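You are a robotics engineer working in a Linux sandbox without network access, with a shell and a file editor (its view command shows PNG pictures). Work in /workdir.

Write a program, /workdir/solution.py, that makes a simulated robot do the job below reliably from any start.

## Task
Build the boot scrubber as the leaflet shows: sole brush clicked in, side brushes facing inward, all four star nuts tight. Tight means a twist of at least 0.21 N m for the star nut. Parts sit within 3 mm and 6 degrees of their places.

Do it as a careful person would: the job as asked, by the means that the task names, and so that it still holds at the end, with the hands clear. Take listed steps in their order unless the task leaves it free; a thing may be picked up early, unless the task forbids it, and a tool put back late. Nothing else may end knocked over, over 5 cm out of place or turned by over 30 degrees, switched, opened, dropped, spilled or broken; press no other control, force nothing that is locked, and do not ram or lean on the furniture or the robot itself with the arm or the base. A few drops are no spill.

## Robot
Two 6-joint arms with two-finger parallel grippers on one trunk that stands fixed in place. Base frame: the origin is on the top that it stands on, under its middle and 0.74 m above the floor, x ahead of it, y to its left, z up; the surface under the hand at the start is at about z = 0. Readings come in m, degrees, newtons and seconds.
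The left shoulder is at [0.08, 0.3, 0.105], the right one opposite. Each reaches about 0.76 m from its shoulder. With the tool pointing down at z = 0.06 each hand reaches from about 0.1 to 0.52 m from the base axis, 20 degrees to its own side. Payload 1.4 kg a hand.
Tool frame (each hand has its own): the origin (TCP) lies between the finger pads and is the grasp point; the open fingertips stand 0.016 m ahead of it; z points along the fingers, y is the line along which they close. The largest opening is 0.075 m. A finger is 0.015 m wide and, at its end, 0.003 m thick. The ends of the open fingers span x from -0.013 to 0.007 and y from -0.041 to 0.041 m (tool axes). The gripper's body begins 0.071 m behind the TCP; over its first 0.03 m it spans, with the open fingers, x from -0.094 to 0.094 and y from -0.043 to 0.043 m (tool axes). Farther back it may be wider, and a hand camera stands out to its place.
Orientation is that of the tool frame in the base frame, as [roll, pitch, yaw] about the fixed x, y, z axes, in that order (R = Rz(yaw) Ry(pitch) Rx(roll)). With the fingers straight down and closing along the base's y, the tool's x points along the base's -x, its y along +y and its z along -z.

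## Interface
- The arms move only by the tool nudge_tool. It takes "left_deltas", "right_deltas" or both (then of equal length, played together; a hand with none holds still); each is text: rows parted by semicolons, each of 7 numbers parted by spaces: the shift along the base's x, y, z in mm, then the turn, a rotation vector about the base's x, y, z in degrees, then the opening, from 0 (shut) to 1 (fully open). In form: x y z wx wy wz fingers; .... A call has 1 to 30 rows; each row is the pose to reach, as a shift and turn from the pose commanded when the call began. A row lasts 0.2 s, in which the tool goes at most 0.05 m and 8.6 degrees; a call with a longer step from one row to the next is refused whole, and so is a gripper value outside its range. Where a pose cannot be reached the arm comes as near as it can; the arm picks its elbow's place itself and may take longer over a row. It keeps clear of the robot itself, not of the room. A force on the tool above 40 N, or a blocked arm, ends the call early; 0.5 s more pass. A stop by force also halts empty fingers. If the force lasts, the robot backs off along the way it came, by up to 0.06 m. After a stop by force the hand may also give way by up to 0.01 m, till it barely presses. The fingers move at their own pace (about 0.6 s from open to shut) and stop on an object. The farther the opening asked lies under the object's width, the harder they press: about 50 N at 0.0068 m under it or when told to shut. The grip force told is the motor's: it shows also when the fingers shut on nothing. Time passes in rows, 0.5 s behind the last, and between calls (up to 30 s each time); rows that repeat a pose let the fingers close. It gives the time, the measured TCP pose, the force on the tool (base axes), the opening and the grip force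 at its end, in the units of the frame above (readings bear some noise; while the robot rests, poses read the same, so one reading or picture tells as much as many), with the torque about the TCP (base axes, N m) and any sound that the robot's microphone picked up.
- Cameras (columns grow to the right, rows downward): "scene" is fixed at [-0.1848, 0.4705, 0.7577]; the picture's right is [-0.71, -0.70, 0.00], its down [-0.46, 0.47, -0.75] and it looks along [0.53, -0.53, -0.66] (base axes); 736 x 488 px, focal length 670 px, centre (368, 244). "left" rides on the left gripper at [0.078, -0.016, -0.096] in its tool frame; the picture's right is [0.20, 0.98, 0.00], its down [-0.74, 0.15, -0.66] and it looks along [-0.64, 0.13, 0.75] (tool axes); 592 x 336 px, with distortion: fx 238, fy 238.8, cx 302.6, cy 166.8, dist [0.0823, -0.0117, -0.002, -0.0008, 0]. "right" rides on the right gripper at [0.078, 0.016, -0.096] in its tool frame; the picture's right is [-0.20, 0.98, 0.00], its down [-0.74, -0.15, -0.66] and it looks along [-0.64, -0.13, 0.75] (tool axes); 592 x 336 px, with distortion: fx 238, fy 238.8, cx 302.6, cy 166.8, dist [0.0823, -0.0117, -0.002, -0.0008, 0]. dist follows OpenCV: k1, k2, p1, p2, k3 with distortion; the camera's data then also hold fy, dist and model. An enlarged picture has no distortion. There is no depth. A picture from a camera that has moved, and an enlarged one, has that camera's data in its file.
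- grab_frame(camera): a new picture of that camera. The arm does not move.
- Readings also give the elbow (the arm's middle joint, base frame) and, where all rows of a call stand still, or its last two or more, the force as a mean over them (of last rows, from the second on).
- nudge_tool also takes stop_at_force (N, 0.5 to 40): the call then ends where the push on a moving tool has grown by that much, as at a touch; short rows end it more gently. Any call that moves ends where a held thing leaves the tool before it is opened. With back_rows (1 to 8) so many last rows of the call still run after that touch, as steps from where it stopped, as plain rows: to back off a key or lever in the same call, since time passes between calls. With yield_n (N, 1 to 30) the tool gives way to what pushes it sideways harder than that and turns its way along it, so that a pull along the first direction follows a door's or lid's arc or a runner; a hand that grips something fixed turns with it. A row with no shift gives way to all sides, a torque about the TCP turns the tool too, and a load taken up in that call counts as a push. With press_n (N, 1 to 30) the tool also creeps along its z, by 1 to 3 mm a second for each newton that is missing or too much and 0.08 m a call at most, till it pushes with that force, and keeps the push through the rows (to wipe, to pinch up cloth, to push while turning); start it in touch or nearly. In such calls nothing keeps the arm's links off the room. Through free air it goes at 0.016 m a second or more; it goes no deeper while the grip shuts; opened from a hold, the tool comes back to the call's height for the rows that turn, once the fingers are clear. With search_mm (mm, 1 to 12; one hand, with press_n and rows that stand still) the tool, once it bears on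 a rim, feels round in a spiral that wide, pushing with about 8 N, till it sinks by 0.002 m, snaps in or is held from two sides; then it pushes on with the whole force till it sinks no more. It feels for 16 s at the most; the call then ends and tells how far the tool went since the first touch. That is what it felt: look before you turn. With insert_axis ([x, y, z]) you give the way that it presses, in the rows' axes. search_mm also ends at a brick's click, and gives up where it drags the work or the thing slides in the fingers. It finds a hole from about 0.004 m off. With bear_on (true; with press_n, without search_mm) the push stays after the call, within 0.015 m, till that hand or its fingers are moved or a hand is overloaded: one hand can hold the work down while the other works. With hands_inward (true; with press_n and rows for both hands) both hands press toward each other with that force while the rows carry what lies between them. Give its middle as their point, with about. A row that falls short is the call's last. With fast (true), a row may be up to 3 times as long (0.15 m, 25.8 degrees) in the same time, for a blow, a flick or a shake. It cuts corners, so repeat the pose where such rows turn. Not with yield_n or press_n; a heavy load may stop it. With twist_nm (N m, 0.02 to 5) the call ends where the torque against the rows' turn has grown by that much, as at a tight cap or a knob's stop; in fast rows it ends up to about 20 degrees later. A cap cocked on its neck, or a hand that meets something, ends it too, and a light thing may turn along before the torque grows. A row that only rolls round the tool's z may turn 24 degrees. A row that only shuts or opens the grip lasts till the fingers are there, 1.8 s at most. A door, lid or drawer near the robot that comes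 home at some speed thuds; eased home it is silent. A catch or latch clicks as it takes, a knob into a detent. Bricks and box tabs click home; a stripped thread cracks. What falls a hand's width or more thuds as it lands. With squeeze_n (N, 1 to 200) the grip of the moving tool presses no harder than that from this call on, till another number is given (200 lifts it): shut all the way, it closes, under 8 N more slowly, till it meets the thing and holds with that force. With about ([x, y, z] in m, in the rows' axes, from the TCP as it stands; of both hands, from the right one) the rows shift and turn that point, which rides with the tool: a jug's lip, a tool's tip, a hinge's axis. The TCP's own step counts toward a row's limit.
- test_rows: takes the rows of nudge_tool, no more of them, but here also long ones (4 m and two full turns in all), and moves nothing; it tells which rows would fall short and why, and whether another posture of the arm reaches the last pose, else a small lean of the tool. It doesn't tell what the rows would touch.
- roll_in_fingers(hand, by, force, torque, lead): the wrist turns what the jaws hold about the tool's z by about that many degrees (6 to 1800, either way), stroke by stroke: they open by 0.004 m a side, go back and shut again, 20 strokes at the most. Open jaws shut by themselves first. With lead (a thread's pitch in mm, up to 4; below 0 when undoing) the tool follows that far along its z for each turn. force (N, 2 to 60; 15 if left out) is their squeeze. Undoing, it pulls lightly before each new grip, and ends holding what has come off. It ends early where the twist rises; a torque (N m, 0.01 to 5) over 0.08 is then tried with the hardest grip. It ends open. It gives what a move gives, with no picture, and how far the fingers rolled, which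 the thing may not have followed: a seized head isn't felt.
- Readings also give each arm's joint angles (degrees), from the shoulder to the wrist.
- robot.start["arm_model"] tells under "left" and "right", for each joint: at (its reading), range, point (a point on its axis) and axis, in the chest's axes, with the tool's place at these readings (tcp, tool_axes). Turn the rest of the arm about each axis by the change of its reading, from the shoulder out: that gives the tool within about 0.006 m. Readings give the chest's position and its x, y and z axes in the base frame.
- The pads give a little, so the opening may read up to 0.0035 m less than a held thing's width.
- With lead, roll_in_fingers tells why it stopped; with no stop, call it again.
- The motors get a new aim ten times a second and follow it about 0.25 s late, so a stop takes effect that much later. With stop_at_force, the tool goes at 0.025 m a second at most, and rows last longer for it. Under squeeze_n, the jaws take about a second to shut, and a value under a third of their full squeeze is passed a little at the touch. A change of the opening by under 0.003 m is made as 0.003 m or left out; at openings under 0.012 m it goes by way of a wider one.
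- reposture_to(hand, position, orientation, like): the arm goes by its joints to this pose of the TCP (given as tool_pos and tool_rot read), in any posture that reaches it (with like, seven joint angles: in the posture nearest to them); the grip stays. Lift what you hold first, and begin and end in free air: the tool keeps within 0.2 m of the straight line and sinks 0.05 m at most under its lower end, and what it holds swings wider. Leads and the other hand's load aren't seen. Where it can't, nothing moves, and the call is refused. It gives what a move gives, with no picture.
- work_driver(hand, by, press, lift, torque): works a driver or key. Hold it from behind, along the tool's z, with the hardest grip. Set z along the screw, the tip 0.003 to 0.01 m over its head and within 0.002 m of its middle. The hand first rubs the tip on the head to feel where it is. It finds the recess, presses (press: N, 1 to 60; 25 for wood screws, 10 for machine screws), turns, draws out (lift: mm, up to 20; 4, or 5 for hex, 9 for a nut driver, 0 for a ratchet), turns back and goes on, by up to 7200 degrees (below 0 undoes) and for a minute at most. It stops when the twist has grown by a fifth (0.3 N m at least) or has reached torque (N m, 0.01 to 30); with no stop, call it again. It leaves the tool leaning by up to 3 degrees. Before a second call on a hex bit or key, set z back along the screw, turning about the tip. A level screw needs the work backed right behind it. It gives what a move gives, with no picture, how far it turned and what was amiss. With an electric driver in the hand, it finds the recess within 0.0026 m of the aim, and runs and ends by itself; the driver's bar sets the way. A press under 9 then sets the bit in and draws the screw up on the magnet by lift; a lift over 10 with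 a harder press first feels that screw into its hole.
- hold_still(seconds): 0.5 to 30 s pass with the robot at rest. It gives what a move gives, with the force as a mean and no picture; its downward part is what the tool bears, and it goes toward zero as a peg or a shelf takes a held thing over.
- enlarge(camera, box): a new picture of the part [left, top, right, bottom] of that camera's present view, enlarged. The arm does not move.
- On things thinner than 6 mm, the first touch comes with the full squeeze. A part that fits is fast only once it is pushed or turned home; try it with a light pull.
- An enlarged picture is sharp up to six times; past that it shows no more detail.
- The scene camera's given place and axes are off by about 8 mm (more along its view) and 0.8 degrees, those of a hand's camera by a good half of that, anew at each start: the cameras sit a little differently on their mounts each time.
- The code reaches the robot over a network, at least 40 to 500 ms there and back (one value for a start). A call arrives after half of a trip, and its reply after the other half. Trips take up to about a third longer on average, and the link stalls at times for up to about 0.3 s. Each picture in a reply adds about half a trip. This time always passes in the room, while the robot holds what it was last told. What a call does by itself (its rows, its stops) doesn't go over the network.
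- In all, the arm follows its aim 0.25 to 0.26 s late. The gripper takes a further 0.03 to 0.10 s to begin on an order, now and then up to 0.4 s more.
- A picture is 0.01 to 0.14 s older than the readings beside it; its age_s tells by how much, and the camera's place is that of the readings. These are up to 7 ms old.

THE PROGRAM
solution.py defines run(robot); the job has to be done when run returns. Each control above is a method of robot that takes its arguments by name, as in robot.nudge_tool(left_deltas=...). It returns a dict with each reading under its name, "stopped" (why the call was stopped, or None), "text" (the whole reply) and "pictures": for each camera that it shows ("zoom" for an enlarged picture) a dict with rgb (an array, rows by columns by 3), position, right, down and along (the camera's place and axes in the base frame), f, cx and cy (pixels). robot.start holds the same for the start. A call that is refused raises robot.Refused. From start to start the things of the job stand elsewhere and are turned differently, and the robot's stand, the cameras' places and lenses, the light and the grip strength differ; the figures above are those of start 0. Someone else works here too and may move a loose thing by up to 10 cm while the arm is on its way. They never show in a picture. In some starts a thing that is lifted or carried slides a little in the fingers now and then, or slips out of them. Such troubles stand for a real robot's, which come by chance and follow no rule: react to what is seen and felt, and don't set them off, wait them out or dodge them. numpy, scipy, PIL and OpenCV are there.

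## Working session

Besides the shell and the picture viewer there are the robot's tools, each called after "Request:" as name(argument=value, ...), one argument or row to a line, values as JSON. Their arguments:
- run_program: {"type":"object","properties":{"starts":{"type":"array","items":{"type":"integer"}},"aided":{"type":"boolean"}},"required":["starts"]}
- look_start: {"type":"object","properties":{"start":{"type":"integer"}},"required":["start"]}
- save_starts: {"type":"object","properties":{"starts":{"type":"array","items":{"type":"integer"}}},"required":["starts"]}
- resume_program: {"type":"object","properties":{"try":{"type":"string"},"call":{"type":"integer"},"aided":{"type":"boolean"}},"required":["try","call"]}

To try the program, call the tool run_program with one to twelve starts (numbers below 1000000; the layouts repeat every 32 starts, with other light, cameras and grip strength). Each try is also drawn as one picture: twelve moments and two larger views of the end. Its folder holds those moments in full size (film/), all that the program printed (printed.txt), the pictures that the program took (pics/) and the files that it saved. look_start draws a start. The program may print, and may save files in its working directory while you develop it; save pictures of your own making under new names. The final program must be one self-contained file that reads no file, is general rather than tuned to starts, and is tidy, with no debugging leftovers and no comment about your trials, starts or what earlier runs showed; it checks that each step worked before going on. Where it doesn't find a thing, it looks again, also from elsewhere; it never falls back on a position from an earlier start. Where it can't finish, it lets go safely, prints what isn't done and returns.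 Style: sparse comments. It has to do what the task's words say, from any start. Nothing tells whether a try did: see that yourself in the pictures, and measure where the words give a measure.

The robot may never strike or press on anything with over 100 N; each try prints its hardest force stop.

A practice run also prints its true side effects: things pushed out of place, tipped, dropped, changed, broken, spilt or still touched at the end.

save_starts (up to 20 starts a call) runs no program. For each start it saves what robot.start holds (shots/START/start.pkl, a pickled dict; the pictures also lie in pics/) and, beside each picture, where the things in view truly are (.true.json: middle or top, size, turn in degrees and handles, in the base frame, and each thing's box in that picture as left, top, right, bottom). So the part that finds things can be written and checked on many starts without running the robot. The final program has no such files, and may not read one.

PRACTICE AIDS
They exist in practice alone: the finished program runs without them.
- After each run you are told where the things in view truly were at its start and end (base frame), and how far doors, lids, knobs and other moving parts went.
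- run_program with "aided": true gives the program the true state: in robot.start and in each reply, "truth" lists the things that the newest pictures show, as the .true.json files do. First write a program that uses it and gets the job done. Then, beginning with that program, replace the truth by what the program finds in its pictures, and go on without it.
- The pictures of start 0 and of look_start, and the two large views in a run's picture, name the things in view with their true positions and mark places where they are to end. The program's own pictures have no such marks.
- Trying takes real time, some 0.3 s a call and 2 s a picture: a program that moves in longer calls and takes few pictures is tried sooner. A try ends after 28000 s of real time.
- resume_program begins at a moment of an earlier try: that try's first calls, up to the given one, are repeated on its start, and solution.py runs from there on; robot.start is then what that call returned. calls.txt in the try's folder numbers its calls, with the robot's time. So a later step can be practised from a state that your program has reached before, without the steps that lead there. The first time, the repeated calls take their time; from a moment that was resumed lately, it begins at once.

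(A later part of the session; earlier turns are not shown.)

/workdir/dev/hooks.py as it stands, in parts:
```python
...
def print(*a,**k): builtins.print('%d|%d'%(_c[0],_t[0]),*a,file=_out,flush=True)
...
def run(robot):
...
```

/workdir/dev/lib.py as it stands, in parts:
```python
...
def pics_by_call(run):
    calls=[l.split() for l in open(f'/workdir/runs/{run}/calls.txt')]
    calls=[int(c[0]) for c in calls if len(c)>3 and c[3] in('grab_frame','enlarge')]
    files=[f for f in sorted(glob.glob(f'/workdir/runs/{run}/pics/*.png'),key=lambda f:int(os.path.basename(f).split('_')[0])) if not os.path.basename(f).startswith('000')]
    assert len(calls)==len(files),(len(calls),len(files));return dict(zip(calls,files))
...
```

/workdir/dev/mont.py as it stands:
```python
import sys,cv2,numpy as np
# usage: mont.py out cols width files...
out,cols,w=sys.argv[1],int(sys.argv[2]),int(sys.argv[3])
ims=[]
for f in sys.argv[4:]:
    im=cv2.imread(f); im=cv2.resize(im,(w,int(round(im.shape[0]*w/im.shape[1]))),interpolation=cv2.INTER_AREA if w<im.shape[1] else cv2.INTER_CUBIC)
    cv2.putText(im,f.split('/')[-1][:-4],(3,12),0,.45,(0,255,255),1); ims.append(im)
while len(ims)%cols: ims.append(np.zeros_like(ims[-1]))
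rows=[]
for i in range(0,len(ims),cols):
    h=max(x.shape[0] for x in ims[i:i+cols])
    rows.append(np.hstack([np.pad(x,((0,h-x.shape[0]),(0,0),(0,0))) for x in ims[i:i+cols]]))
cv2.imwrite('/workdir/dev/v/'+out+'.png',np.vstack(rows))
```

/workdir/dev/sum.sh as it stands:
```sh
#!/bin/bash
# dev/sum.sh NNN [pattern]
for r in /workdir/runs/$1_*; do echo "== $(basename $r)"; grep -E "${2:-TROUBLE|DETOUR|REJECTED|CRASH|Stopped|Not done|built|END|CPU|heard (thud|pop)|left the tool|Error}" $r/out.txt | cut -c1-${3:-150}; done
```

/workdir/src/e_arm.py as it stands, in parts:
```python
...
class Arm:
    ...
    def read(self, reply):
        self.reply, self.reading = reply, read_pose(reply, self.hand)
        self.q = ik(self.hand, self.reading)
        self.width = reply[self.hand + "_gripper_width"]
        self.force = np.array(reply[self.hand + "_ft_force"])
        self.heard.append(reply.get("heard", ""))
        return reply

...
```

```bash
cd /workdir; dev/sum.sh 026 "TROUBLE|FUMBLE|HANDOVER|STEP hand|STRAYS|EXAMINE|CRASH|Stopped|Not done|built|CPU|Error|Enough" 170
```

```text
== 026_start103
80|135 STRAYS sole brush 0.21(215,181,44) 0.17(222,190,29) 0.12(208,167,60) 0.08(365,-357,57) cpu 8.8
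92|173 EXAMINE sole brush 0.64 [222.55 201.24  22.52] tilt 0 cpu 1.6
101|218 EXAMINE nut 0.74 [ 672.62 -255.05   10.58] tilt 1 cpu 4.0
110|233 EXAMINE nut 0.65 [ 456.67 -130.34   15.38] tilt 90 cpu 5.2
121|264 FUMBLE sole brush mode 1 [177.8  -52.18 105.25]
125|270 TROUBLE the sole brush has slipped
157|328 STRAYS sole brush 0.71(154,-98,42) 0.70(154,-98,43) 0.70(154,-98,42) 0.39(175,-102,46) cpu 9.3
179|397 EXAMINE sole brush 0.77 [154.41 -97.29  43.06] tilt 7 cpu 2.1
188|433 TROUBLE the sole brush isn't where it was
222|500 STRAYS sole brush 0.83(154,-98,44) 0.83(154,-98,43) 0.82(154,-98,43) 0.81(153,-98,43) cpu 9.5
232|539 EXAMINE sole brush 0.77 [152.79 -97.65  43.57] tilt 4 cpu 1.5
239|567 TROUBLE the sole brush isn't where it was
271|625 STRAYS sole brush 0.75(154,-97,43) 0.75(154,-97,43) 0.74(154,-97,43) 0.43(176,-107,42) cpu 9.0
283|667 EXAMINE sole brush 0.61 [152.46 -97.75  43.26] tilt 3 cpu 1.5
288|690 TROUBLE the sole brush lies otherwise than it seemed
347|826 FUMBLE scraper bar mode 2 [303.46 199.2  135.91]
351|831 TROUBLE the scraper bar has slipped
383|882 STRAYS scraper bar 0.62(288,206,2) 0.59(272,173,2) 0.52(287,205,3) 0.50(278,186,1) cpu 5.5
393|913 EXAMINE scraper bar 0.67 [287.3  207.08   3.23] tilt 95 cpu 1.8
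393|913 HANDOVER scraper bar left (array([-34.,  43.,  54.,  53.,   2., -51.]), array([ 0.5 , -0.03,  0.1 ]), 'cost 5.0', array([-20.  ,   0.  ,  32.61])) cpu 1.4
403|938 STEP hand_over cpu 177
403|938 HANDOVER scraper bar left (array([-43.,  21., 106.,  -2.,  -1., -78.]), array([ 0.42, -0.1 ,  0.11]), 'cost 5.1', array([-20.  ,   0.  ,  32.61])) cpu 1.4
440|1026 TROUBLE the scraper bar doesn't go in
479|1111 FUMBLE sleeve mode 0 [324.14 -43.76  99.85]
483|1117 TROUBLE the sleeve has slipped
525|1194 EXAMINE sleeve 0.28 [ 598.27 -196.78    8.57] tilt 95 cpu 1.2
534|1205 EXAMINE sleeve 0.23 [ 507.06 -243.34   19.63] tilt 89 cpu 1.2
543|1220 EXAMINE sleeve 0.35 [ 515.56 -315.05   11.21] tilt 89 cpu 1.1
689|1514 EXAMINE sleeve 0.76 [386.2   -8.73   5.8 ] tilt 91 cpu 1.2
730|1610 FUMBLE side brush mode 2 [170.51 -40.06 151.44]
734|1615 TROUBLE the side brush has slipped
768|1676 STRAYS side brush 0.89(174,-138,53) 0.66(202,-137,55) 0.00(320,-52,36) 0.00(310,-54,61) cpu 10.9
778|1709 EXAMINE side brush 0.91 [ 174.46 -138.03   52.34] tilt 23 cpu 1.8
855|1890 FUMBLE nut mode 2 [358.98  43.77 155.94]
859|1896 TROUBLE the nut has slipped
899|1963 EXAMINE nut 0.72 [410.13  47.32  16.16] tilt 90 cpu 6.5
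1293|3017 The boot scrubber is built.
1293|3017 CPU 343 s, 314 MB
== 026_start107
90|206 EXAMINE nut 0.62 [ 472.7  -401.98   14.36] tilt 46 cpu 4.5
102|244 FUMBLE sole brush mode 2 [ 280.67 -102.37  106.95]
106|250 TROUBLE the sole brush has slipped
139|313 STRAYS sole brush 0.84(294,-114,45) 0.84(294,-114,45) 0.81(294,-115,45) 0.28(302,-133,43) cpu 10.3
153|358 EXAMINE sole brush 0.78 [ 294.04 -114.45   44.76] tilt 4 cpu 1.3
157|374 TROUBLE the right arm didn't get there
222|527 FUMBLE scraper bar mode 0 [371.37  25.49 109.84]
226|533 TROUBLE the scraper bar has slipped
259|598 STRAYS scraper bar 0.73(363,7,28) 0.72(364,5,23) 0.62(364,9,35) 0.58(365,16,46) cpu 6.0
268|623 EXAMINE scraper bar 0.73 [364.15   7.52  27.42] tilt 89 cpu 1.1
268|623 HANDOVER scraper bar left (array([-28.,   7., 107.,  52., -40.,  28.]), array([0.3 , 0.07, 0.11]), 'cost 3.1', array([-0. ,  0. , 32.5])) cpu 1.6
271|636 TROUBLE the scraper bar isn't where it was
302|697 STRAYS scraper bar 0.84(374,85,1) 0.73(374,86,-0) 0.73(374,86,-0) 0.64(359,51,1) cpu 5.8
324|764 EXAMINE scraper bar 0.68 [374.86  84.51   3.11] tilt 85 cpu 3.6
324|764 HANDOVER scraper bar left (array([-28.,  28.,  82.,  48., -17., -75.]), array([0.43, 0.  , 0.1 ]), 'cost 5.1', array([-20.  ,   0.  ,  32.61])) cpu 1.5
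330|787 TROUBLE the scraper bar lies otherwise than it seemed
333|790 HANDOVER scraper bar right (array([ 51.,  17., 100.,  29.,  43.,  19.]), array([0.23, 0.1 , 0.12]), 'cost 3.1', array([-0. ,  0. , 32.5])) cpu 1.6
346|848 STEP hand_over cpu 140
346|848 HANDOVER scraper bar right (array([53., 20., 89., 40., 28., -7.]), array([0.27, 0.09, 0.11]), 'cost 3.2', array([-0. ,  0. , 32.5])) cpu 1.6
395|972 FUMBLE sleeve mode 2 [ 210.23 -137.8   151.44]
399|979 TROUBLE the sleeve has slipped
441|1067 EXAMINE sleeve 0.27 [499.83 -80.57  21.02] tilt 90 cpu 1.3
450|1085 EXAMINE sleeve 0.42 [ 501.06 -245.3    14.87] tilt 91 cpu 1.3
459|1100 EXAMINE sleeve 0.22 [484.5    2.68  18.93] tilt 94 cpu 1.3
585|1377 EXAMINE sleeve 0.35 [ 485.4  -382.65   17.39] tilt 92 cpu 1.1
594|1392 EXAMINE sleeve 0.25 [ 429.38 -438.74   11.46] tilt 87 cpu 1.1
603|1411 EXAMINE sleeve 0.23 [500.43 -94.59  17.9 ] tilt 91 cpu 1.3
603|1411 TROUBLE no sleeve was to be found
652|1520 EXAMINE sleeve 0.16 [497.27 -79.17  18.23] tilt 90 cpu 1.2
661|1538 EXAMINE sleeve 0.31 [482.54  12.73  14.89] tilt 95 cpu 1.2
670|1551 EXAMINE sleeve 0.28 [ 501.24 -278.68   19.05] tilt 90 cpu 1.2
670|1551 TROUBLE no sleeve was to be found
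717|1654 EXAMINE sleeve 0.23 [494.19 -86.91  22.25] tilt 90 cpu 1.3
726|1671 EXAMINE sleeve 0.22 [ 484.83 -247.78   17.43] tilt 91 cpu 1.3
735|1687 EXAMINE sleeve 0.28 [ 499.06 -184.5    16.84] tilt 88 cpu 1.2
735|1687 TROUBLE no sleeve was to be found
782|1788 EXAMINE sleeve 0.18 [ 486.35 -274.55   16.93] tilt 93 cpu 1.2
791|1802 EXAMINE sleeve 0.26 [534.88 615.52  12.73] tilt 18 cpu 1.0
800|1820 EXAMINE sleeve 0.19 [492.58 -84.41  20.36] tilt 95 cpu 1.2
800|1820 TROUBLE no sleeve was to be found
846|1925 EXAMINE sleeve 0.35 [497.76   9.77  18.08] tilt 89 cpu 1.3
855|1938 EXAMINE sleeve 0.27 [497.68 -88.54  21.52] tilt 92 cpu 1.3
864|1953 EXAMINE sleeve 0.34 [ 485.11 -326.26   16.3 ] tilt 95 cpu 1.2
864|1953 TROUBLE no sleeve was to be found
864|1953 CRASH Traceback (most recent call last):
    if _why.count(str(why))>4 or len(_why)>globals().get("_why_limit",12): dump(s);raise Enough
<run_path>.Enough
864|1953 CPU 261 s, 310 MB
== 026_start109
81|137 STRAYS side brush 0.01(274,-67,32) 0.01(290,-68,39) 0.00(295,-69,31) 0.00(265,-67,28) cpu 9.8
90|168 EXAMINE side brush 0.72 [178.61 446.51  23.42] tilt 0 cpu 1.6
101|215 EXAMINE nut 0.66 [495.53 -47.08  17.89] tilt 1 cpu 4.7
112|248 FUMBLE sole brush mode 2 [284.47 177.32 160.53]
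116|253 TROUBLE the sole brush has slipped
148|303 STRAYS sole brush 0.47(275,181,37) 0.30(277,190,37) 0.29(277,190,37) 0.28(277,190,36) cpu 8.9
157|328 EXAMINE sole brush 0.42 [277.53 183.27  30.13] tilt 1 cpu 8.5
166|351 EXAMINE sole brush 0.65 [275.72 191.59  35.53] tilt 12 cpu 0.8
219|457 FUMBLE scraper bar mode 1 [432.75 232.71  85.98]
223|462 TROUBLE the scraper bar has slipped
257|513 STRAYS scraper bar 0.77(588,205,20) 0.76(585,219,22) 0.70(584,200,24) 0.10(591,215,14) cpu 5.1
266|531 EXAMINE scraper bar 0.45 [587.17 223.44  20.17] tilt 45 cpu 4.7
275|553 EXAMINE sleeve 0.74 [320.04 273.76  19.21] tilt 0 cpu 1.0
284|566 EXAMINE sleeve 0.28 [520.65  90.71  15.76] tilt 89 cpu 1.3
293|579 EXAMINE sleeve 0.20 [ 579.65 -589.16    9.2 ] tilt 84 cpu 1.0
293|579 TROUBLE the scraper bar isn't where it was
323|633 STRAYS scraper bar 0.54(468,239,-2) 0.44(460,208,1) 0.17(590,224,15) 0.00(598,115,14) cpu 5.1
332|655 EXAMINE scraper bar 0.71 [460.26 208.89  -1.03] tilt 87 cpu 0.9
341|677 EXAMINE sleeve 0.77 [538.21 214.3    7.15] tilt 91 cpu 1.0
341|677 HANDOVER scraper bar left (array([-39.,  29.,  83.,  24., -24., -57.]), array([ 0.41, -0.11,  0.13]), 'cost 6.7', array([-20.  ,   0.  ,  32.61])) cpu 1.2
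352|705 STEP hand_over cpu 146
352|705 HANDOVER scraper bar left (array([-28.,   1., 134., -23.,  22., -69.]), array([0.47, 0.1 , 0.13]), 'cost 6.5', array([-20.  ,   0.  ,  32.61])) cpu 1.4
393|801 TROUBLE the scraper bar doesn't go in
421|857 TROUBLE the scraper bar doesn't go in
443|890 TROUBLE the scraper bar has slid in the fingers
492|994 FUMBLE sleeve mode 2 [282.45 102.94 119.34]
496|999 TROUBLE the sleeve has slipped
537|1074 EXAMINE sleeve 0.17 [517.09  91.84  17.66] tilt 95 cpu 1.3
546|1087 EXAMINE sleeve 0.29 [ 515.88 -142.15   23.19] tilt 91 cpu 1.3
557|1111 EXAMINE sleeve 0.26 [ 408.11 -120.86    6.92] tilt 92 cpu 1.5
699|1383 EXAMINE sleeve 0.13 [508.36  50.73  10.29] tilt 94 cpu 1.3
708|1395 EXAMINE sleeve 0.22 [ 501.47 -200.94   18.21] tilt 96 cpu 1.1
717|1408 EXAMINE sleeve 0.41 [ 501.41 -249.95   16.  ] tilt 95 cpu 1.1
717|1408 TROUBLE no sleeve was to be found
769|1507 EXAMINE sleeve 0.25 [ 516.45 -148.4    16.44] tilt 88 cpu 1.5
778|1522 EXAMINE sleeve 0.23 [518.65  50.29  12.73] tilt 90 cpu 1.3
787|1537 EXAMINE sleeve 0.23 [ 520.29 -196.13   17.7 ] tilt 89 cpu 1.3
787|1537 TROUBLE no sleeve was to be found
834|1620 EXAMINE sleeve 0.16 [508.79  49.06   9.49] tilt 77 cpu 1.3
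843|1631 EXAMINE sleeve 0.19 [ 513.64 -198.47   20.05] tilt 90 cpu 1.1
852|1643 EXAMINE sleeve 0.22 [ 515.98 -108.79   18.25] tilt 90 cpu 1.2
852|1643 TROUBLE no sleeve was to be found
900|1735 EXAMINE sleeve 0.21 [517.01  51.02  19.85] tilt 88 cpu 1.4
909|1747 EXAMINE sleeve 0.25 [ 521.18 -107.95   16.2 ] tilt 92 cpu 1.2
919|1764 EXAMINE sleeve 0.35 [ 615.24 -574.34    5.9 ] tilt 84 cpu 1.2
919|1764 TROUBLE no sleeve was to be found
966|1843 EXAMINE sleeve 0.31 [340.13 168.27  27.08] tilt 89 cpu 1.1
983|1879 EXAMINE sleeve 0.28 [ 512.01 -145.96   18.39] tilt 85 cpu 1.6
995|1909 EXAMINE sleeve 0.40 [ 493.27 -238.68    9.9 ] tilt 91 cpu 1.7
995|1909 TROUBLE no sleeve was to be found
995|1909 CRASH Traceback (most recent call last):
    if _why.count(str(why))>4 or len(_why)>globals().get("_why_limit",12): dump(s);raise Enough
<run_path>.Enough
995|1909 CPU 290 s, 310 MB
== 026_start112
79|142 STRAYS side brush 0.56(163,142,33) 0.36(161,129,38) 0.27(161,120,48) 0.26(155,124,29) cpu 9.4
97|213 EXAMINE side brush 0.91 [163.23 154.89  21.64] tilt 0 cpu 3.7
108|264 FUMBLE sole brush mode 0 [307.98 251.08  74.53]
112|269 TROUBLE the sole brush has slipped
144|322 STRAYS sole brush 0.84(326,209,24) 0.84(326,209,24) 0.63(323,211,30) 0.28(293,207,39) cpu 9.0
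154|352 EXAMINE sole brush 0.77 [326.1  209.6   24.04] tilt 2 cpu 0.9
213|484 FUMBLE scraper bar mode 2 [426.55 105.09 136.29]
217|489 TROUBLE the scraper bar has slipped
247|536 STRAYS scraper bar 0.81(584,-95,17) 0.79(409,113,7) 0.75(582,-83,17) 0.57(551,-86,26) cpu 5.1
257|566 EXAMINE scraper bar 0.80 [580.9  -89.69  20.23] tilt 43 cpu 5.6
267|599 EXAMINE sleeve 0.77 [378.77 137.2   18.81] tilt 0 cpu 1.6
267|599 HANDOVER scraper bar left (array([-21.,  -4., 144.,  10., -67., -30.]), array([0.22, 0.07, 0.1 ]), 'cost 4.6', array([20. ,  0. , 32.5])) cpu 1.5
274|625 TROUBLE the scraper bar isn't where it was
306|681 STRAYS scraper bar 0.00(599,-83,11) 0.00(603,-136,15) 0.00(599,-76,10) 0.00(596,-83,16) cpu 5.2
315|701 EXAMINE scraper bar 0.31 [510.1  158.72  15.3 ] tilt 115 cpu 4.8
349|763 STRAYS scraper bar 0.73(410,115,5) 0.72(410,115,5) 0.59(438,130,7) 0.57(392,102,14) cpu 17.4
358|797 EXAMINE scraper bar 0.69 [410.55 114.4    4.79] tilt 95 cpu 1.0
358|797 HANDOVER scraper bar left (array([-85., -25., 160.,  -9.,  43.,  88.]), array([0.23, 0.06, 0.11]), 'cost 3.3', array([-0. ,  0. , 32.5])) cpu 1.3
368|821 STEP hand_over cpu 152
368|821 HANDOVER scraper bar left (array([-13.,   7., 119.,  37., -47., -35.]), array([0.32, 0.09, 0.1 ]), 'cost 3.9', array([-20.  ,   0.  ,  33.06])) cpu 1.3
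411|901 FUMBLE sleeve mode 2 [353.85 -94.77 155.94]
415|906 TROUBLE the sleeve has slipped
454|983 EXAMINE sleeve 0.84 [356.47 -94.53  34.7 ] tilt 0 cpu 1.2
579|1235 FUMBLE side brush mode 2 [219.79 -45.26 122.86]
583|1240 TROUBLE the side brush has slipped
613|1288 STRAYS side brush 0.63(196,-55,55) 0.62(199,-59,40) 0.61(198,-58,46) 0.14(201,-65,35) cpu 10.3
627|1330 EXAMINE side brush 0.74 [198.76 -57.53  43.52] tilt 100 cpu 10.3
674|1469 TROUBLE the side brush doesn't go in
689|1498 TROUBLE the side brush doesn't go in
705|1530 TROUBLE the side brush doesn't go in
719|1572 TROUBLE the side brush lies otherwise than it seemed
758|1664 TROUBLE the side brush doesn't go in
776|1698 TROUBLE the side brush doesn't go in
776|1698 CRASH Traceback (most recent call last):
    if _why.count(str(why))>4 or len(_why)>globals().get("_why_limit",12): dump(s);raise Enough
<run_path>.Enough
776|1698 CPU 273 s, 305 MB
== 026_start120
92|211 FUMBLE sole brush mode 1 [341.62 195.17  94.86]
96|217 TROUBLE the sole brush has slipped
129|279 STRAYS sole brush 0.44(366,198,25) 0.44(366,198,25) 0.33(353,201,26) 0.05(359,170,28) cpu 9.5
138|308 EXAMINE sole brush 0.46 [365.79 196.99  26.29] tilt 96 cpu 8.9
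138|308 HANDOVER sole brush left (array([-80., -30., 137.,  52.,  33.,  77.]), array([0.22, 0.13, 0.14]), 'cost 6.0', array([-0. , 40. , 18.5])) cpu 1.3
142|333 TROUBLE the sole brush lies otherwise than it seemed
146|339 HANDOVER sole brush left (array([-33.,  26., 109., -16., -49.,  87.]), array([ 0.46, -0.08,  0.11]), 'cost 5.9', array([ -0.  , -40.  ,  18.61])) cpu 1.4
158|374 STEP hand_over cpu 86
158|374 HANDOVER sole brush left (array([-10.,   6., 141., -45., -58.,  96.]), array([0.46, 0.11, 0.16]), 'cost 5.5', array([ -0.  , -40.  ,  18.61])) cpu 1.4
211|505 FUMBLE scraper bar mode 2 [349.26 102.47 114.84]
215|511 TROUBLE the scraper bar has slipped
247|569 STRAYS scraper bar 0.81(364,139,19) 0.79(364,139,18) 0.70(363,145,17) 0.25(369,110,20) cpu 5.3
261|615 EXAMINE scraper bar 0.67 [364.36 139.12  18.62] tilt 86 cpu 1.6
261|615 HANDOVER scraper bar left (array([-87.,   3., 130.,  -5.,  28.,  82.]), array([ 0.2 , -0.1 ,  0.12]), 'cost 3.0', array([-0. ,  0. , 32.5])) cpu 1.3
273|653 STEP hand_over cpu 110
273|653 HANDOVER scraper bar left (array([-30.,  54.,  70.,   0., -63., -83.]), array([ 0.46, -0.12,  0.11]), 'cost 3.4', array([-0.  ,  0.  , 32.61])) cpu 1.4
322|778 FUMBLE sleeve mode 2 [373.23   0.46 187.28]
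326|784 TROUBLE the sleeve has slipped
367|872 EXAMINE sleeve 0.25 [572.98 -32.49  11.24] tilt 96 cpu 1.1
376|888 EXAMINE sleeve 0.34 [573.07 201.24   9.42] tilt 90 cpu 1.1
386|909 EXAMINE sleeve 0.18 [ 376.97 -331.34   10.35] tilt 82 cpu 1.4
513|1193 EXAMINE sleeve 0.26 [403.27 -42.9   15.26] tilt 89 cpu 1.8
522|1212 EXAMINE sleeve 0.23 [ 517.79 -284.25   17.11] tilt 90 cpu 1.1
531|1225 EXAMINE sleeve 0.17 [244.81   8.48  32.75] tilt 5 cpu 1.2
531|1225 TROUBLE no sleeve was to be found
581|1332 EXAMINE sleeve 0.15 [ 370.97 -431.82   20.96] tilt 3 cpu 1.1
590|1345 EXAMINE sleeve 0.27 [ 56.92 651.08   4.78] tilt 89 cpu 1.0
599|1361 EXAMINE sleeve 0.12 [ 371.6  -336.89   21.92] tilt 4 cpu 1.1
599|1361 TROUBLE no sleeve was to be found
649|1467 EXAMINE sleeve 0.25 [230.44  97.75  29.64] tilt 89 cpu 1.2
658|1483 EXAMINE sleeve 0.13 [229.57 109.78  24.41] tilt 87 cpu 1.3
667|1500 EXAMINE sleeve 0.28 [464.29 308.    18.45] tilt 98 cpu 1.1
667|1500 TROUBLE no sleeve was to be found
717|1616 EXAMINE sleeve 0.23 [229.3  122.3   34.54] tilt 6 cpu 1.6
728|1645 EXAMINE sleeve 0.22 [397.08 -41.24  24.72] tilt 82 cpu 2.0
738|1670 EXAMINE sleeve 0.31 [197.14 -21.7   19.63] tilt 98 cpu 2.1
738|1670 TROUBLE no sleeve was to be found
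784|1760 EXAMINE sleeve 0.34 [460.74 218.93   6.61] tilt 93 cpu 1.1
793|1774 EXAMINE sleeve 0.21 [ 373.67 -130.59    8.01] tilt 89 cpu 1.6
802|1794 EXAMINE sleeve 0.24 [465.85 314.18  19.31] tilt 89 cpu 1.3
802|1794 TROUBLE no sleeve was to be found
802|1794 CRASH Traceback (most recent call last):
    if _why.count(str(why))>4 or len(_why)>globals().get("_why_limit",12): dump(s);raise Enough
<run_path>.Enough
802|1794 CPU 229 s, 312 MB
== 026_start124
89|180 EXAMINE nut 0.64 [541.6   81.7    9.88] tilt 10 cpu 4.6
100|211 FUMBLE sole brush mode 1 [358.71 209.14  94.86]
104|216 TROUBLE the sole brush has slipped
136|260 STRAYS sole brush 0.65(379,175,41) 0.63(381,175,35) 0.56(381,174,33) 0.53(374,172,43) cpu 9.4
145|284 EXAMINE sole brush 0.68 [378.51 176.17  38.76] tilt 13 cpu 1.0
200|395 FUMBLE scraper bar mode 2 [327.38 266.75 103.31]
204|400 TROUBLE the scraper bar has slipped
236|450 STRAYS scraper bar 0.83(354,254,3) 0.54(245,526,30) 0.00(231,477,34) 0.00(237,498,21) cpu 4.2
246|473 EXAMINE scraper bar 0.64 [356.21 259.86   4.01] tilt 86 cpu 1.0
246|473 HANDOVER scraper bar left (array([-48.,  17., 104.,  25., -12., -91.]), array([ 0.32, -0.1 ,  0.09]), 'cost 4.0', array([-20.  ,   0.  ,  32.61])) cpu 1.3
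259|510 STEP hand_over cpu 89
259|510 HANDOVER scraper bar left (array([-51.,   8., 107.,  32., -46.,  -3.]), array([ 0.2 , -0.06,  0.14]), 'cost 3.0', array([-0. ,  0. , 32.5])) cpu 1.2
267|532 TROUBLE right hand out of reach, approached as far as the arm can
272|536 STEP hand_over cpu 94
272|536 HANDOVER scraper bar left (array([-56.,  18., 124., -27.,  15., -87.]), array([ 0.36, -0.13,  0.1 ]), 'cost 3.9', array([-20.  ,   0.  ,  33.06])) cpu 1.4
320|641 FUMBLE sleeve mode 2 [367.37  13.21 187.28]
324|646 TROUBLE the sleeve has slipped
366|721 EXAMINE sleeve 0.85 [369.52  11.48  34.06] tilt 2 cpu 1.2
475|933 TROUBLE the side brush isn't where it was
507|987 STRAYS side brush 0.77(238,406,22) 0.51(245,398,22) 0.45(241,405,30) 0.25(221,389,22) cpu 9.5
517|1019 EXAMINE side brush 0.74 [238.45 405.64  22.62] tilt 179 cpu 8.9
528|1059 FUMBLE side brush mode 1 [300.45 227.73 107.12]
532|1064 TROUBLE the side brush has slipped
565|1115 STRAYS side brush 0.89(323,267,22) 0.89(323,267,22) 0.86(323,267,22) 0.74(324,265,30) cpu 10.1
574|1142 EXAMINE side brush 0.77 [323.58 266.93  21.7 ] tilt 0 cpu 1.6
638|1265 FUMBLE nut mode 2 [ 289.5  -166.02  140.38]
642|1271 TROUBLE the nut has slipped
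684|1343 EXAMINE nut 0.65 [ 291.32 -166.77    8.47] tilt 0 cpu 5.2
1088|2376 The boot scrubber is built.
1088|2376 CPU 237 s, 312 MB
```

```bash
cd /workdir; awk -F'|' '$1>=179 && $1<=300' runs/026_start103/out.txt | grep -v " frame \|cover" | cut -c1-200; ls runs/026_start103/o | awk -F_ '$1>=180 && $1<=300' | tr '\n' ' '
```

```text
179|397 EXAMINE sole brush 0.77 [154.41 -97.29  43.06] tilt 7 cpu 2.1
179|397 ADOPT sole brush 0.41999999999999993 0.77(154,-97,@7)
179|397 STEP fetch cpu 88
179|397 PLAN sole brush [154.41 -97.29  43.06] tilt 7 seat 0 right cost 7.1 lean -21 skew 1 open 75 cpu 9.3
179|397   route None cpu 1.5
181|413   grip right at [ 168.41 -107.23  111.76] err [-1.28  2.55  4.44] dq [ 0.34  0.64 -1.52  1.1  -0.01  1.01] F [-0.1  0.2  1.2] M [-0.01, -0.01, 0.01] w 74.9
182|413  thing sole brush sup 0.74 64 x [ 0.31 -0.48  1.03  0.39  0.05  0.21]
185|423   settle right at [ 152.12 -100.32   87.5 ] err [-0.15  1.23  1.83] dq [ 0.1   0.11 -0.49  0.38 -0.07 -0.22] F [-0.3 -0.2 -0.1] M [0.0, 0.0, 0.06] w 74.9
186|423  thing sole brush sup 0.75 63 x [-0.01  0.58  0.06  0.29 -0.13 -0.2 ]
187|427   glide right at [ 166.84 -104.13   45.  ] err [-2.28 -1.13  1.06] dq [ 0.41 -0.28 -0.13  0.66  0.26  0.67] F [-0.3 -0.7 -0.2] M [-0.05, 0.0, -0.02] w 74.9
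188|433   grip right at [ 166.18 -106.3    44.34] err [-2.93 -3.31  0.4 ] dq [ 0.39 -0.16 -0.13  1.18  0.51  0.77] F [-1.6  0.3  2.7] M [-0.2, 0.13, -0.03] w 61.2
188|433 TROUBLE the sole brush isn't where it was
189|433   grip right at [ 166.17 -106.3    44.35] err [-2.94 -3.3   0.41] dq [ 0.46 -0.15 -0.1   1.16  0.41  0.74] F [-0.6  0.4  3.5] M [-0.15, 0.18, -0.01] w 61.2
190|434   grip right at [ 166.27 -105.51   44.25] err [-2.85 -2.51  0.31] dq [ 0.42 -0.14 -0.11  0.95  0.44  0.74] F [-0.1  0.2  0.7] M [-0.03, 0.04, -0.02] w 74.9
190|434   get_clear right 1
191|437   glide right at [152.23 -99.89  80.59] err [-2.17  1.79 -0.51] dq [ 0.35  0.28 -0.27 -0.09  0.34  0.42] F [ 0.7  0.1 -0.5] M [0.0, 0.07, 0.05] w 74.9
192|437 STEP survey_again (array([ 0.15, -0.1 ,  0.04]),)
192|437   route None cpu 0.1
192|437   route None cpu 0.1
192|437   get_clear right 0
193|439   glide right at [ 126.89 -128.     81.25] err [0.85 1.98 0.15] dq [-0.32  0.1  -0.15 -0.4  -0.08 -0.19] F [-0.1  1.1 -0.3] M [0.01, -0.04, 0.01] w 74.9
222|500 ADOPT sole brush 1 0.26(611,682,@0) 0.25(507,720,@0) 0.22(530,742,@0)
222|500 STRAYS sole brush 0.83(154,-98,44) 0.83(154,-98,43) 0.82(154,-98,43) 0.81(153,-98,43) cpu 9.5
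225|519   route None cpu 0.3
232|539 EXAMINE sole brush 0.77 [152.79 -97.65  43.57] tilt 4 cpu 1.5
232|539 ADOPT sole brush 0.41999999999999993 0.77(153,-98,@4)
232|539 STEP fetch cpu 115
232|539 PLAN sole brush [152.79 -97.65  43.57] tilt 4 seat 0 right cost 4.9 lean -21 skew 0 open 75 cpu 7.7
235|560   grip right at [130.01 -95.   109.39] err [-2.02 -0.94  4.26] dq [ 0.48 -0.95 -0.4   0.86 -0.42  0.36] F [0.9 0.8 0.4] M [-0.05, 0.02, 0.01] w 74.9
236|560  thing sole brush sup 0.88 78 x [ 0.17  0.01  0.24 -0.4  -0.08  0.06]
237|564   settle right at [148.41 -97.95  82.39] err [-0.53  0.94 -0.04] dq [ 0.32  0.32 -0.27  0.2  -0.08  0.4 ] F [0.4 0.7 0.9] M [-0.02, -0.01, -0.02] w 74.9
238|564  thing sole brush sup 0.88 77 x [-0.5   0.76 -0.04  0.19  0.09  0.1 ]
239|567   glide right at [137.51 -93.66  52.68] err [ 3.14 -2.97 12.26] dq [-1.01 -1.22 -1.96  3.52 -0.27 -0.81] F [ 8.7 -4.6 13.7] M [-0.14, 0.42, 0.33] w 74.9
239|567 TROUBLE the sole brush isn't where it was
240|568   grip right at [137.51 -93.66  52.68] err [ 3.14 -2.97 12.26] dq [-1.01 -1.22 -1.96  3.52 -0.27 -0.81] F [ 8.4 -5.  13.4] M [-0.15, 0.44, 0.27] w 74.9
241|569   grip right at [137.51 -93.66  52.68] err [ 3.14 -2.97 12.26] dq [-1.01 -1.22 -1.96  3.52 -0.27 -0.81] F [ 8.8 -5.3 13.4] M [-0.18, 0.43, 0.31] w 74.9
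241|569   get_clear right 1
242|571   glide right at [145.35 -96.65  76.97] err [-1.39  1.49 -0.75] dq [ 0.51  0.18  0.03 -0.1  -0.03  0.97] F [ 0.   0.4 -0.7] M [-0.06, 0.0, -0.02] w 74.9
243|571 STEP survey_again (array([ 0.15, -0.1 ,  0.04]),)
243|571   route None cpu 0.1
243|571   route None cpu 0.1
243|571   get_clear right 0
244|574   glide right at [ 126.11 -115.89  106.87] err [-0.6   2.29  0.87] dq [ 0.58 -0.11 -0.18 -0.19  0.05  0.78] F [-0.8 -1.1 -0.2] M [0.03, -0.04, -0.01] w 74.9
271|625 ADOPT sole brush 1 0.26(611,682,@0) 0.25(506,720,@0) 0.22(530,742,@0)
271|625 STRAYS sole brush 0.75(154,-97,43) 0.75(154,-97,43) 0.74(154,-97,43) 0.43(176,-107,42) cpu 9.0
275|649    ! left hand out of reach, approached as far as the arm can row 30 (row 30: the arm would meet the other arm; short by 0.029 m and 7.0 degrees)
275|649   get_clear left 0
276|651   glide left at [ 99.63  51.39 229.23] err [-1.27 -1.65 -2.61] dq [-0.02  0.73 -0.05  0.09 -0.55  0.08] F [ 0.   0.5 -0.1] M [0.0, 0.01, -0.01] w 14.0
276|651   route None cpu 0.0
283|667 EXAMINE sole brush 0.61 [152.46 -97.75  43.26] tilt 3 cpu 1.5
283|667 ADOPT sole brush 0.41999999999999993 0.61(152,-98,@3)
283|667 STEP fetch cpu 139
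283|667 PLAN sole brush [152.46 -97.75  43.26] tilt 3 seat 0 left cost 8.5 lean 19 skew 3 open 75 cpu 7.6
287|690   grip left at [ 94.98 -84.17  89.75] err [-4.87 -1.44 -3.34] dq [-0.11 -0.1   0.8  -1.1  -1.45  0.13] F [ 0.5 -0.6  1.3] M [0.0, 0.03, 0.0] w 74.5
288|690  thing sole brush sup 0.73 86 x [ 0.11  0.6   0.36 -0.45  1.08 -1.17]
288|690 TROUBLE the sole brush lies otherwise than it seemed
289|691   grip left at [ 94.98 -84.17  89.75] err [-4.87 -1.44 -3.34] dq [-0.11 -0.1   0.8  -1.1  -1.45  0.13] F [-0.4  0.1  0.2] M [-0.01, 0.03, 0.03] w 74.5
290|692   grip left at [ 94.98 -84.17  89.65] err [-4.87 -1.44 -3.44] dq [-0.11 -0.1   0.82 -1.12 -1.45  0.13] F [ 0.2  0.5 -0.2] M [0.0, 0.03, -0.03] w 74.5
290|692   get_clear left 1
291|695   glide left at [ 83.55 -83.73 128.79] err [-2.79 -2.16 -1.94] dq [ 0.19  0.2   0.06 -0.59 -1.41  0.4 ] F [-0.3  2.  -1.2] M [-0.02, 0.02, 0.0] w 74.5
292|695 STEP fetch cpu 148
292|695 PLAN sole brush [152.99 -98.55  43.57] tilt 4 seat 0 right cost 8.0 lean 22 skew 2 open 75 cpu 6.3
296|718   grip right at [ 222.97 -129.18   90.99] err [ 3.29 -1.54  2.54] dq [-0.55  0.12 -0.72  0.56 -0.4  -0.25] F [-0.2 -0.2  0.8] M [-0.01, 0.0, -0.06] w 74.9
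297|718  thing sole brush sup 0.78 70 x [ 0.61  0.36 -0.9   0.48  0.27  1.16]
299|725   settle right at [ 192.78 -116.38   83.48] err [-0.14  0.13  0.34] dq [-0.04  0.06 -0.12  0.17  0.09 -0.25] F [0.8 0.3 0.3] M [0.01, -0.01, 0.03] w 74.9
300|725  thing sole brush sup 0.78 62 x [-0.47 -0.65  0.01  0.22  0.23  0.36]
182_solebrush.jpg 186_solebrush.jpg 192_frame.jpg 236_solebrush.jpg 238_solebrush.jpg 243_frame.jpg 288_solebrush.jpg 292_frame.jpg 297_solebrush.jpg 300_solebrush.jpg 
```

```bash
cd /workdir && python3 - <<'EOF'
exec(open('/workdir/dev/lib.py').read())
p=pics_by_call('026_start103');print([ (c,f) for c,f in p.items() if 160<=c<=180])
import subprocess
fs=[p[c] for c in p if 165<=c<=179][-3:]+['runs/026_start103/o/%s.jpg'%n for n in('182_solebrush','186_solebrush','238_solebrush')]
subprocess.run(['python3','dev/mont.py','a','3','640']+fs)
EOF
```

```text
[(160, '/workdir/runs/026_start103/pics/190_zoom.png'), (174, '/workdir/runs/026_start103/pics/206_left.png'), (175, '/workdir/runs/026_start103/pics/207_zoom.png'), (178, '/workdir/runs/026_start103/pics/210_right.png'), (179, '/workdir/runs/026_start103/pics/211_zoom.png')]
```

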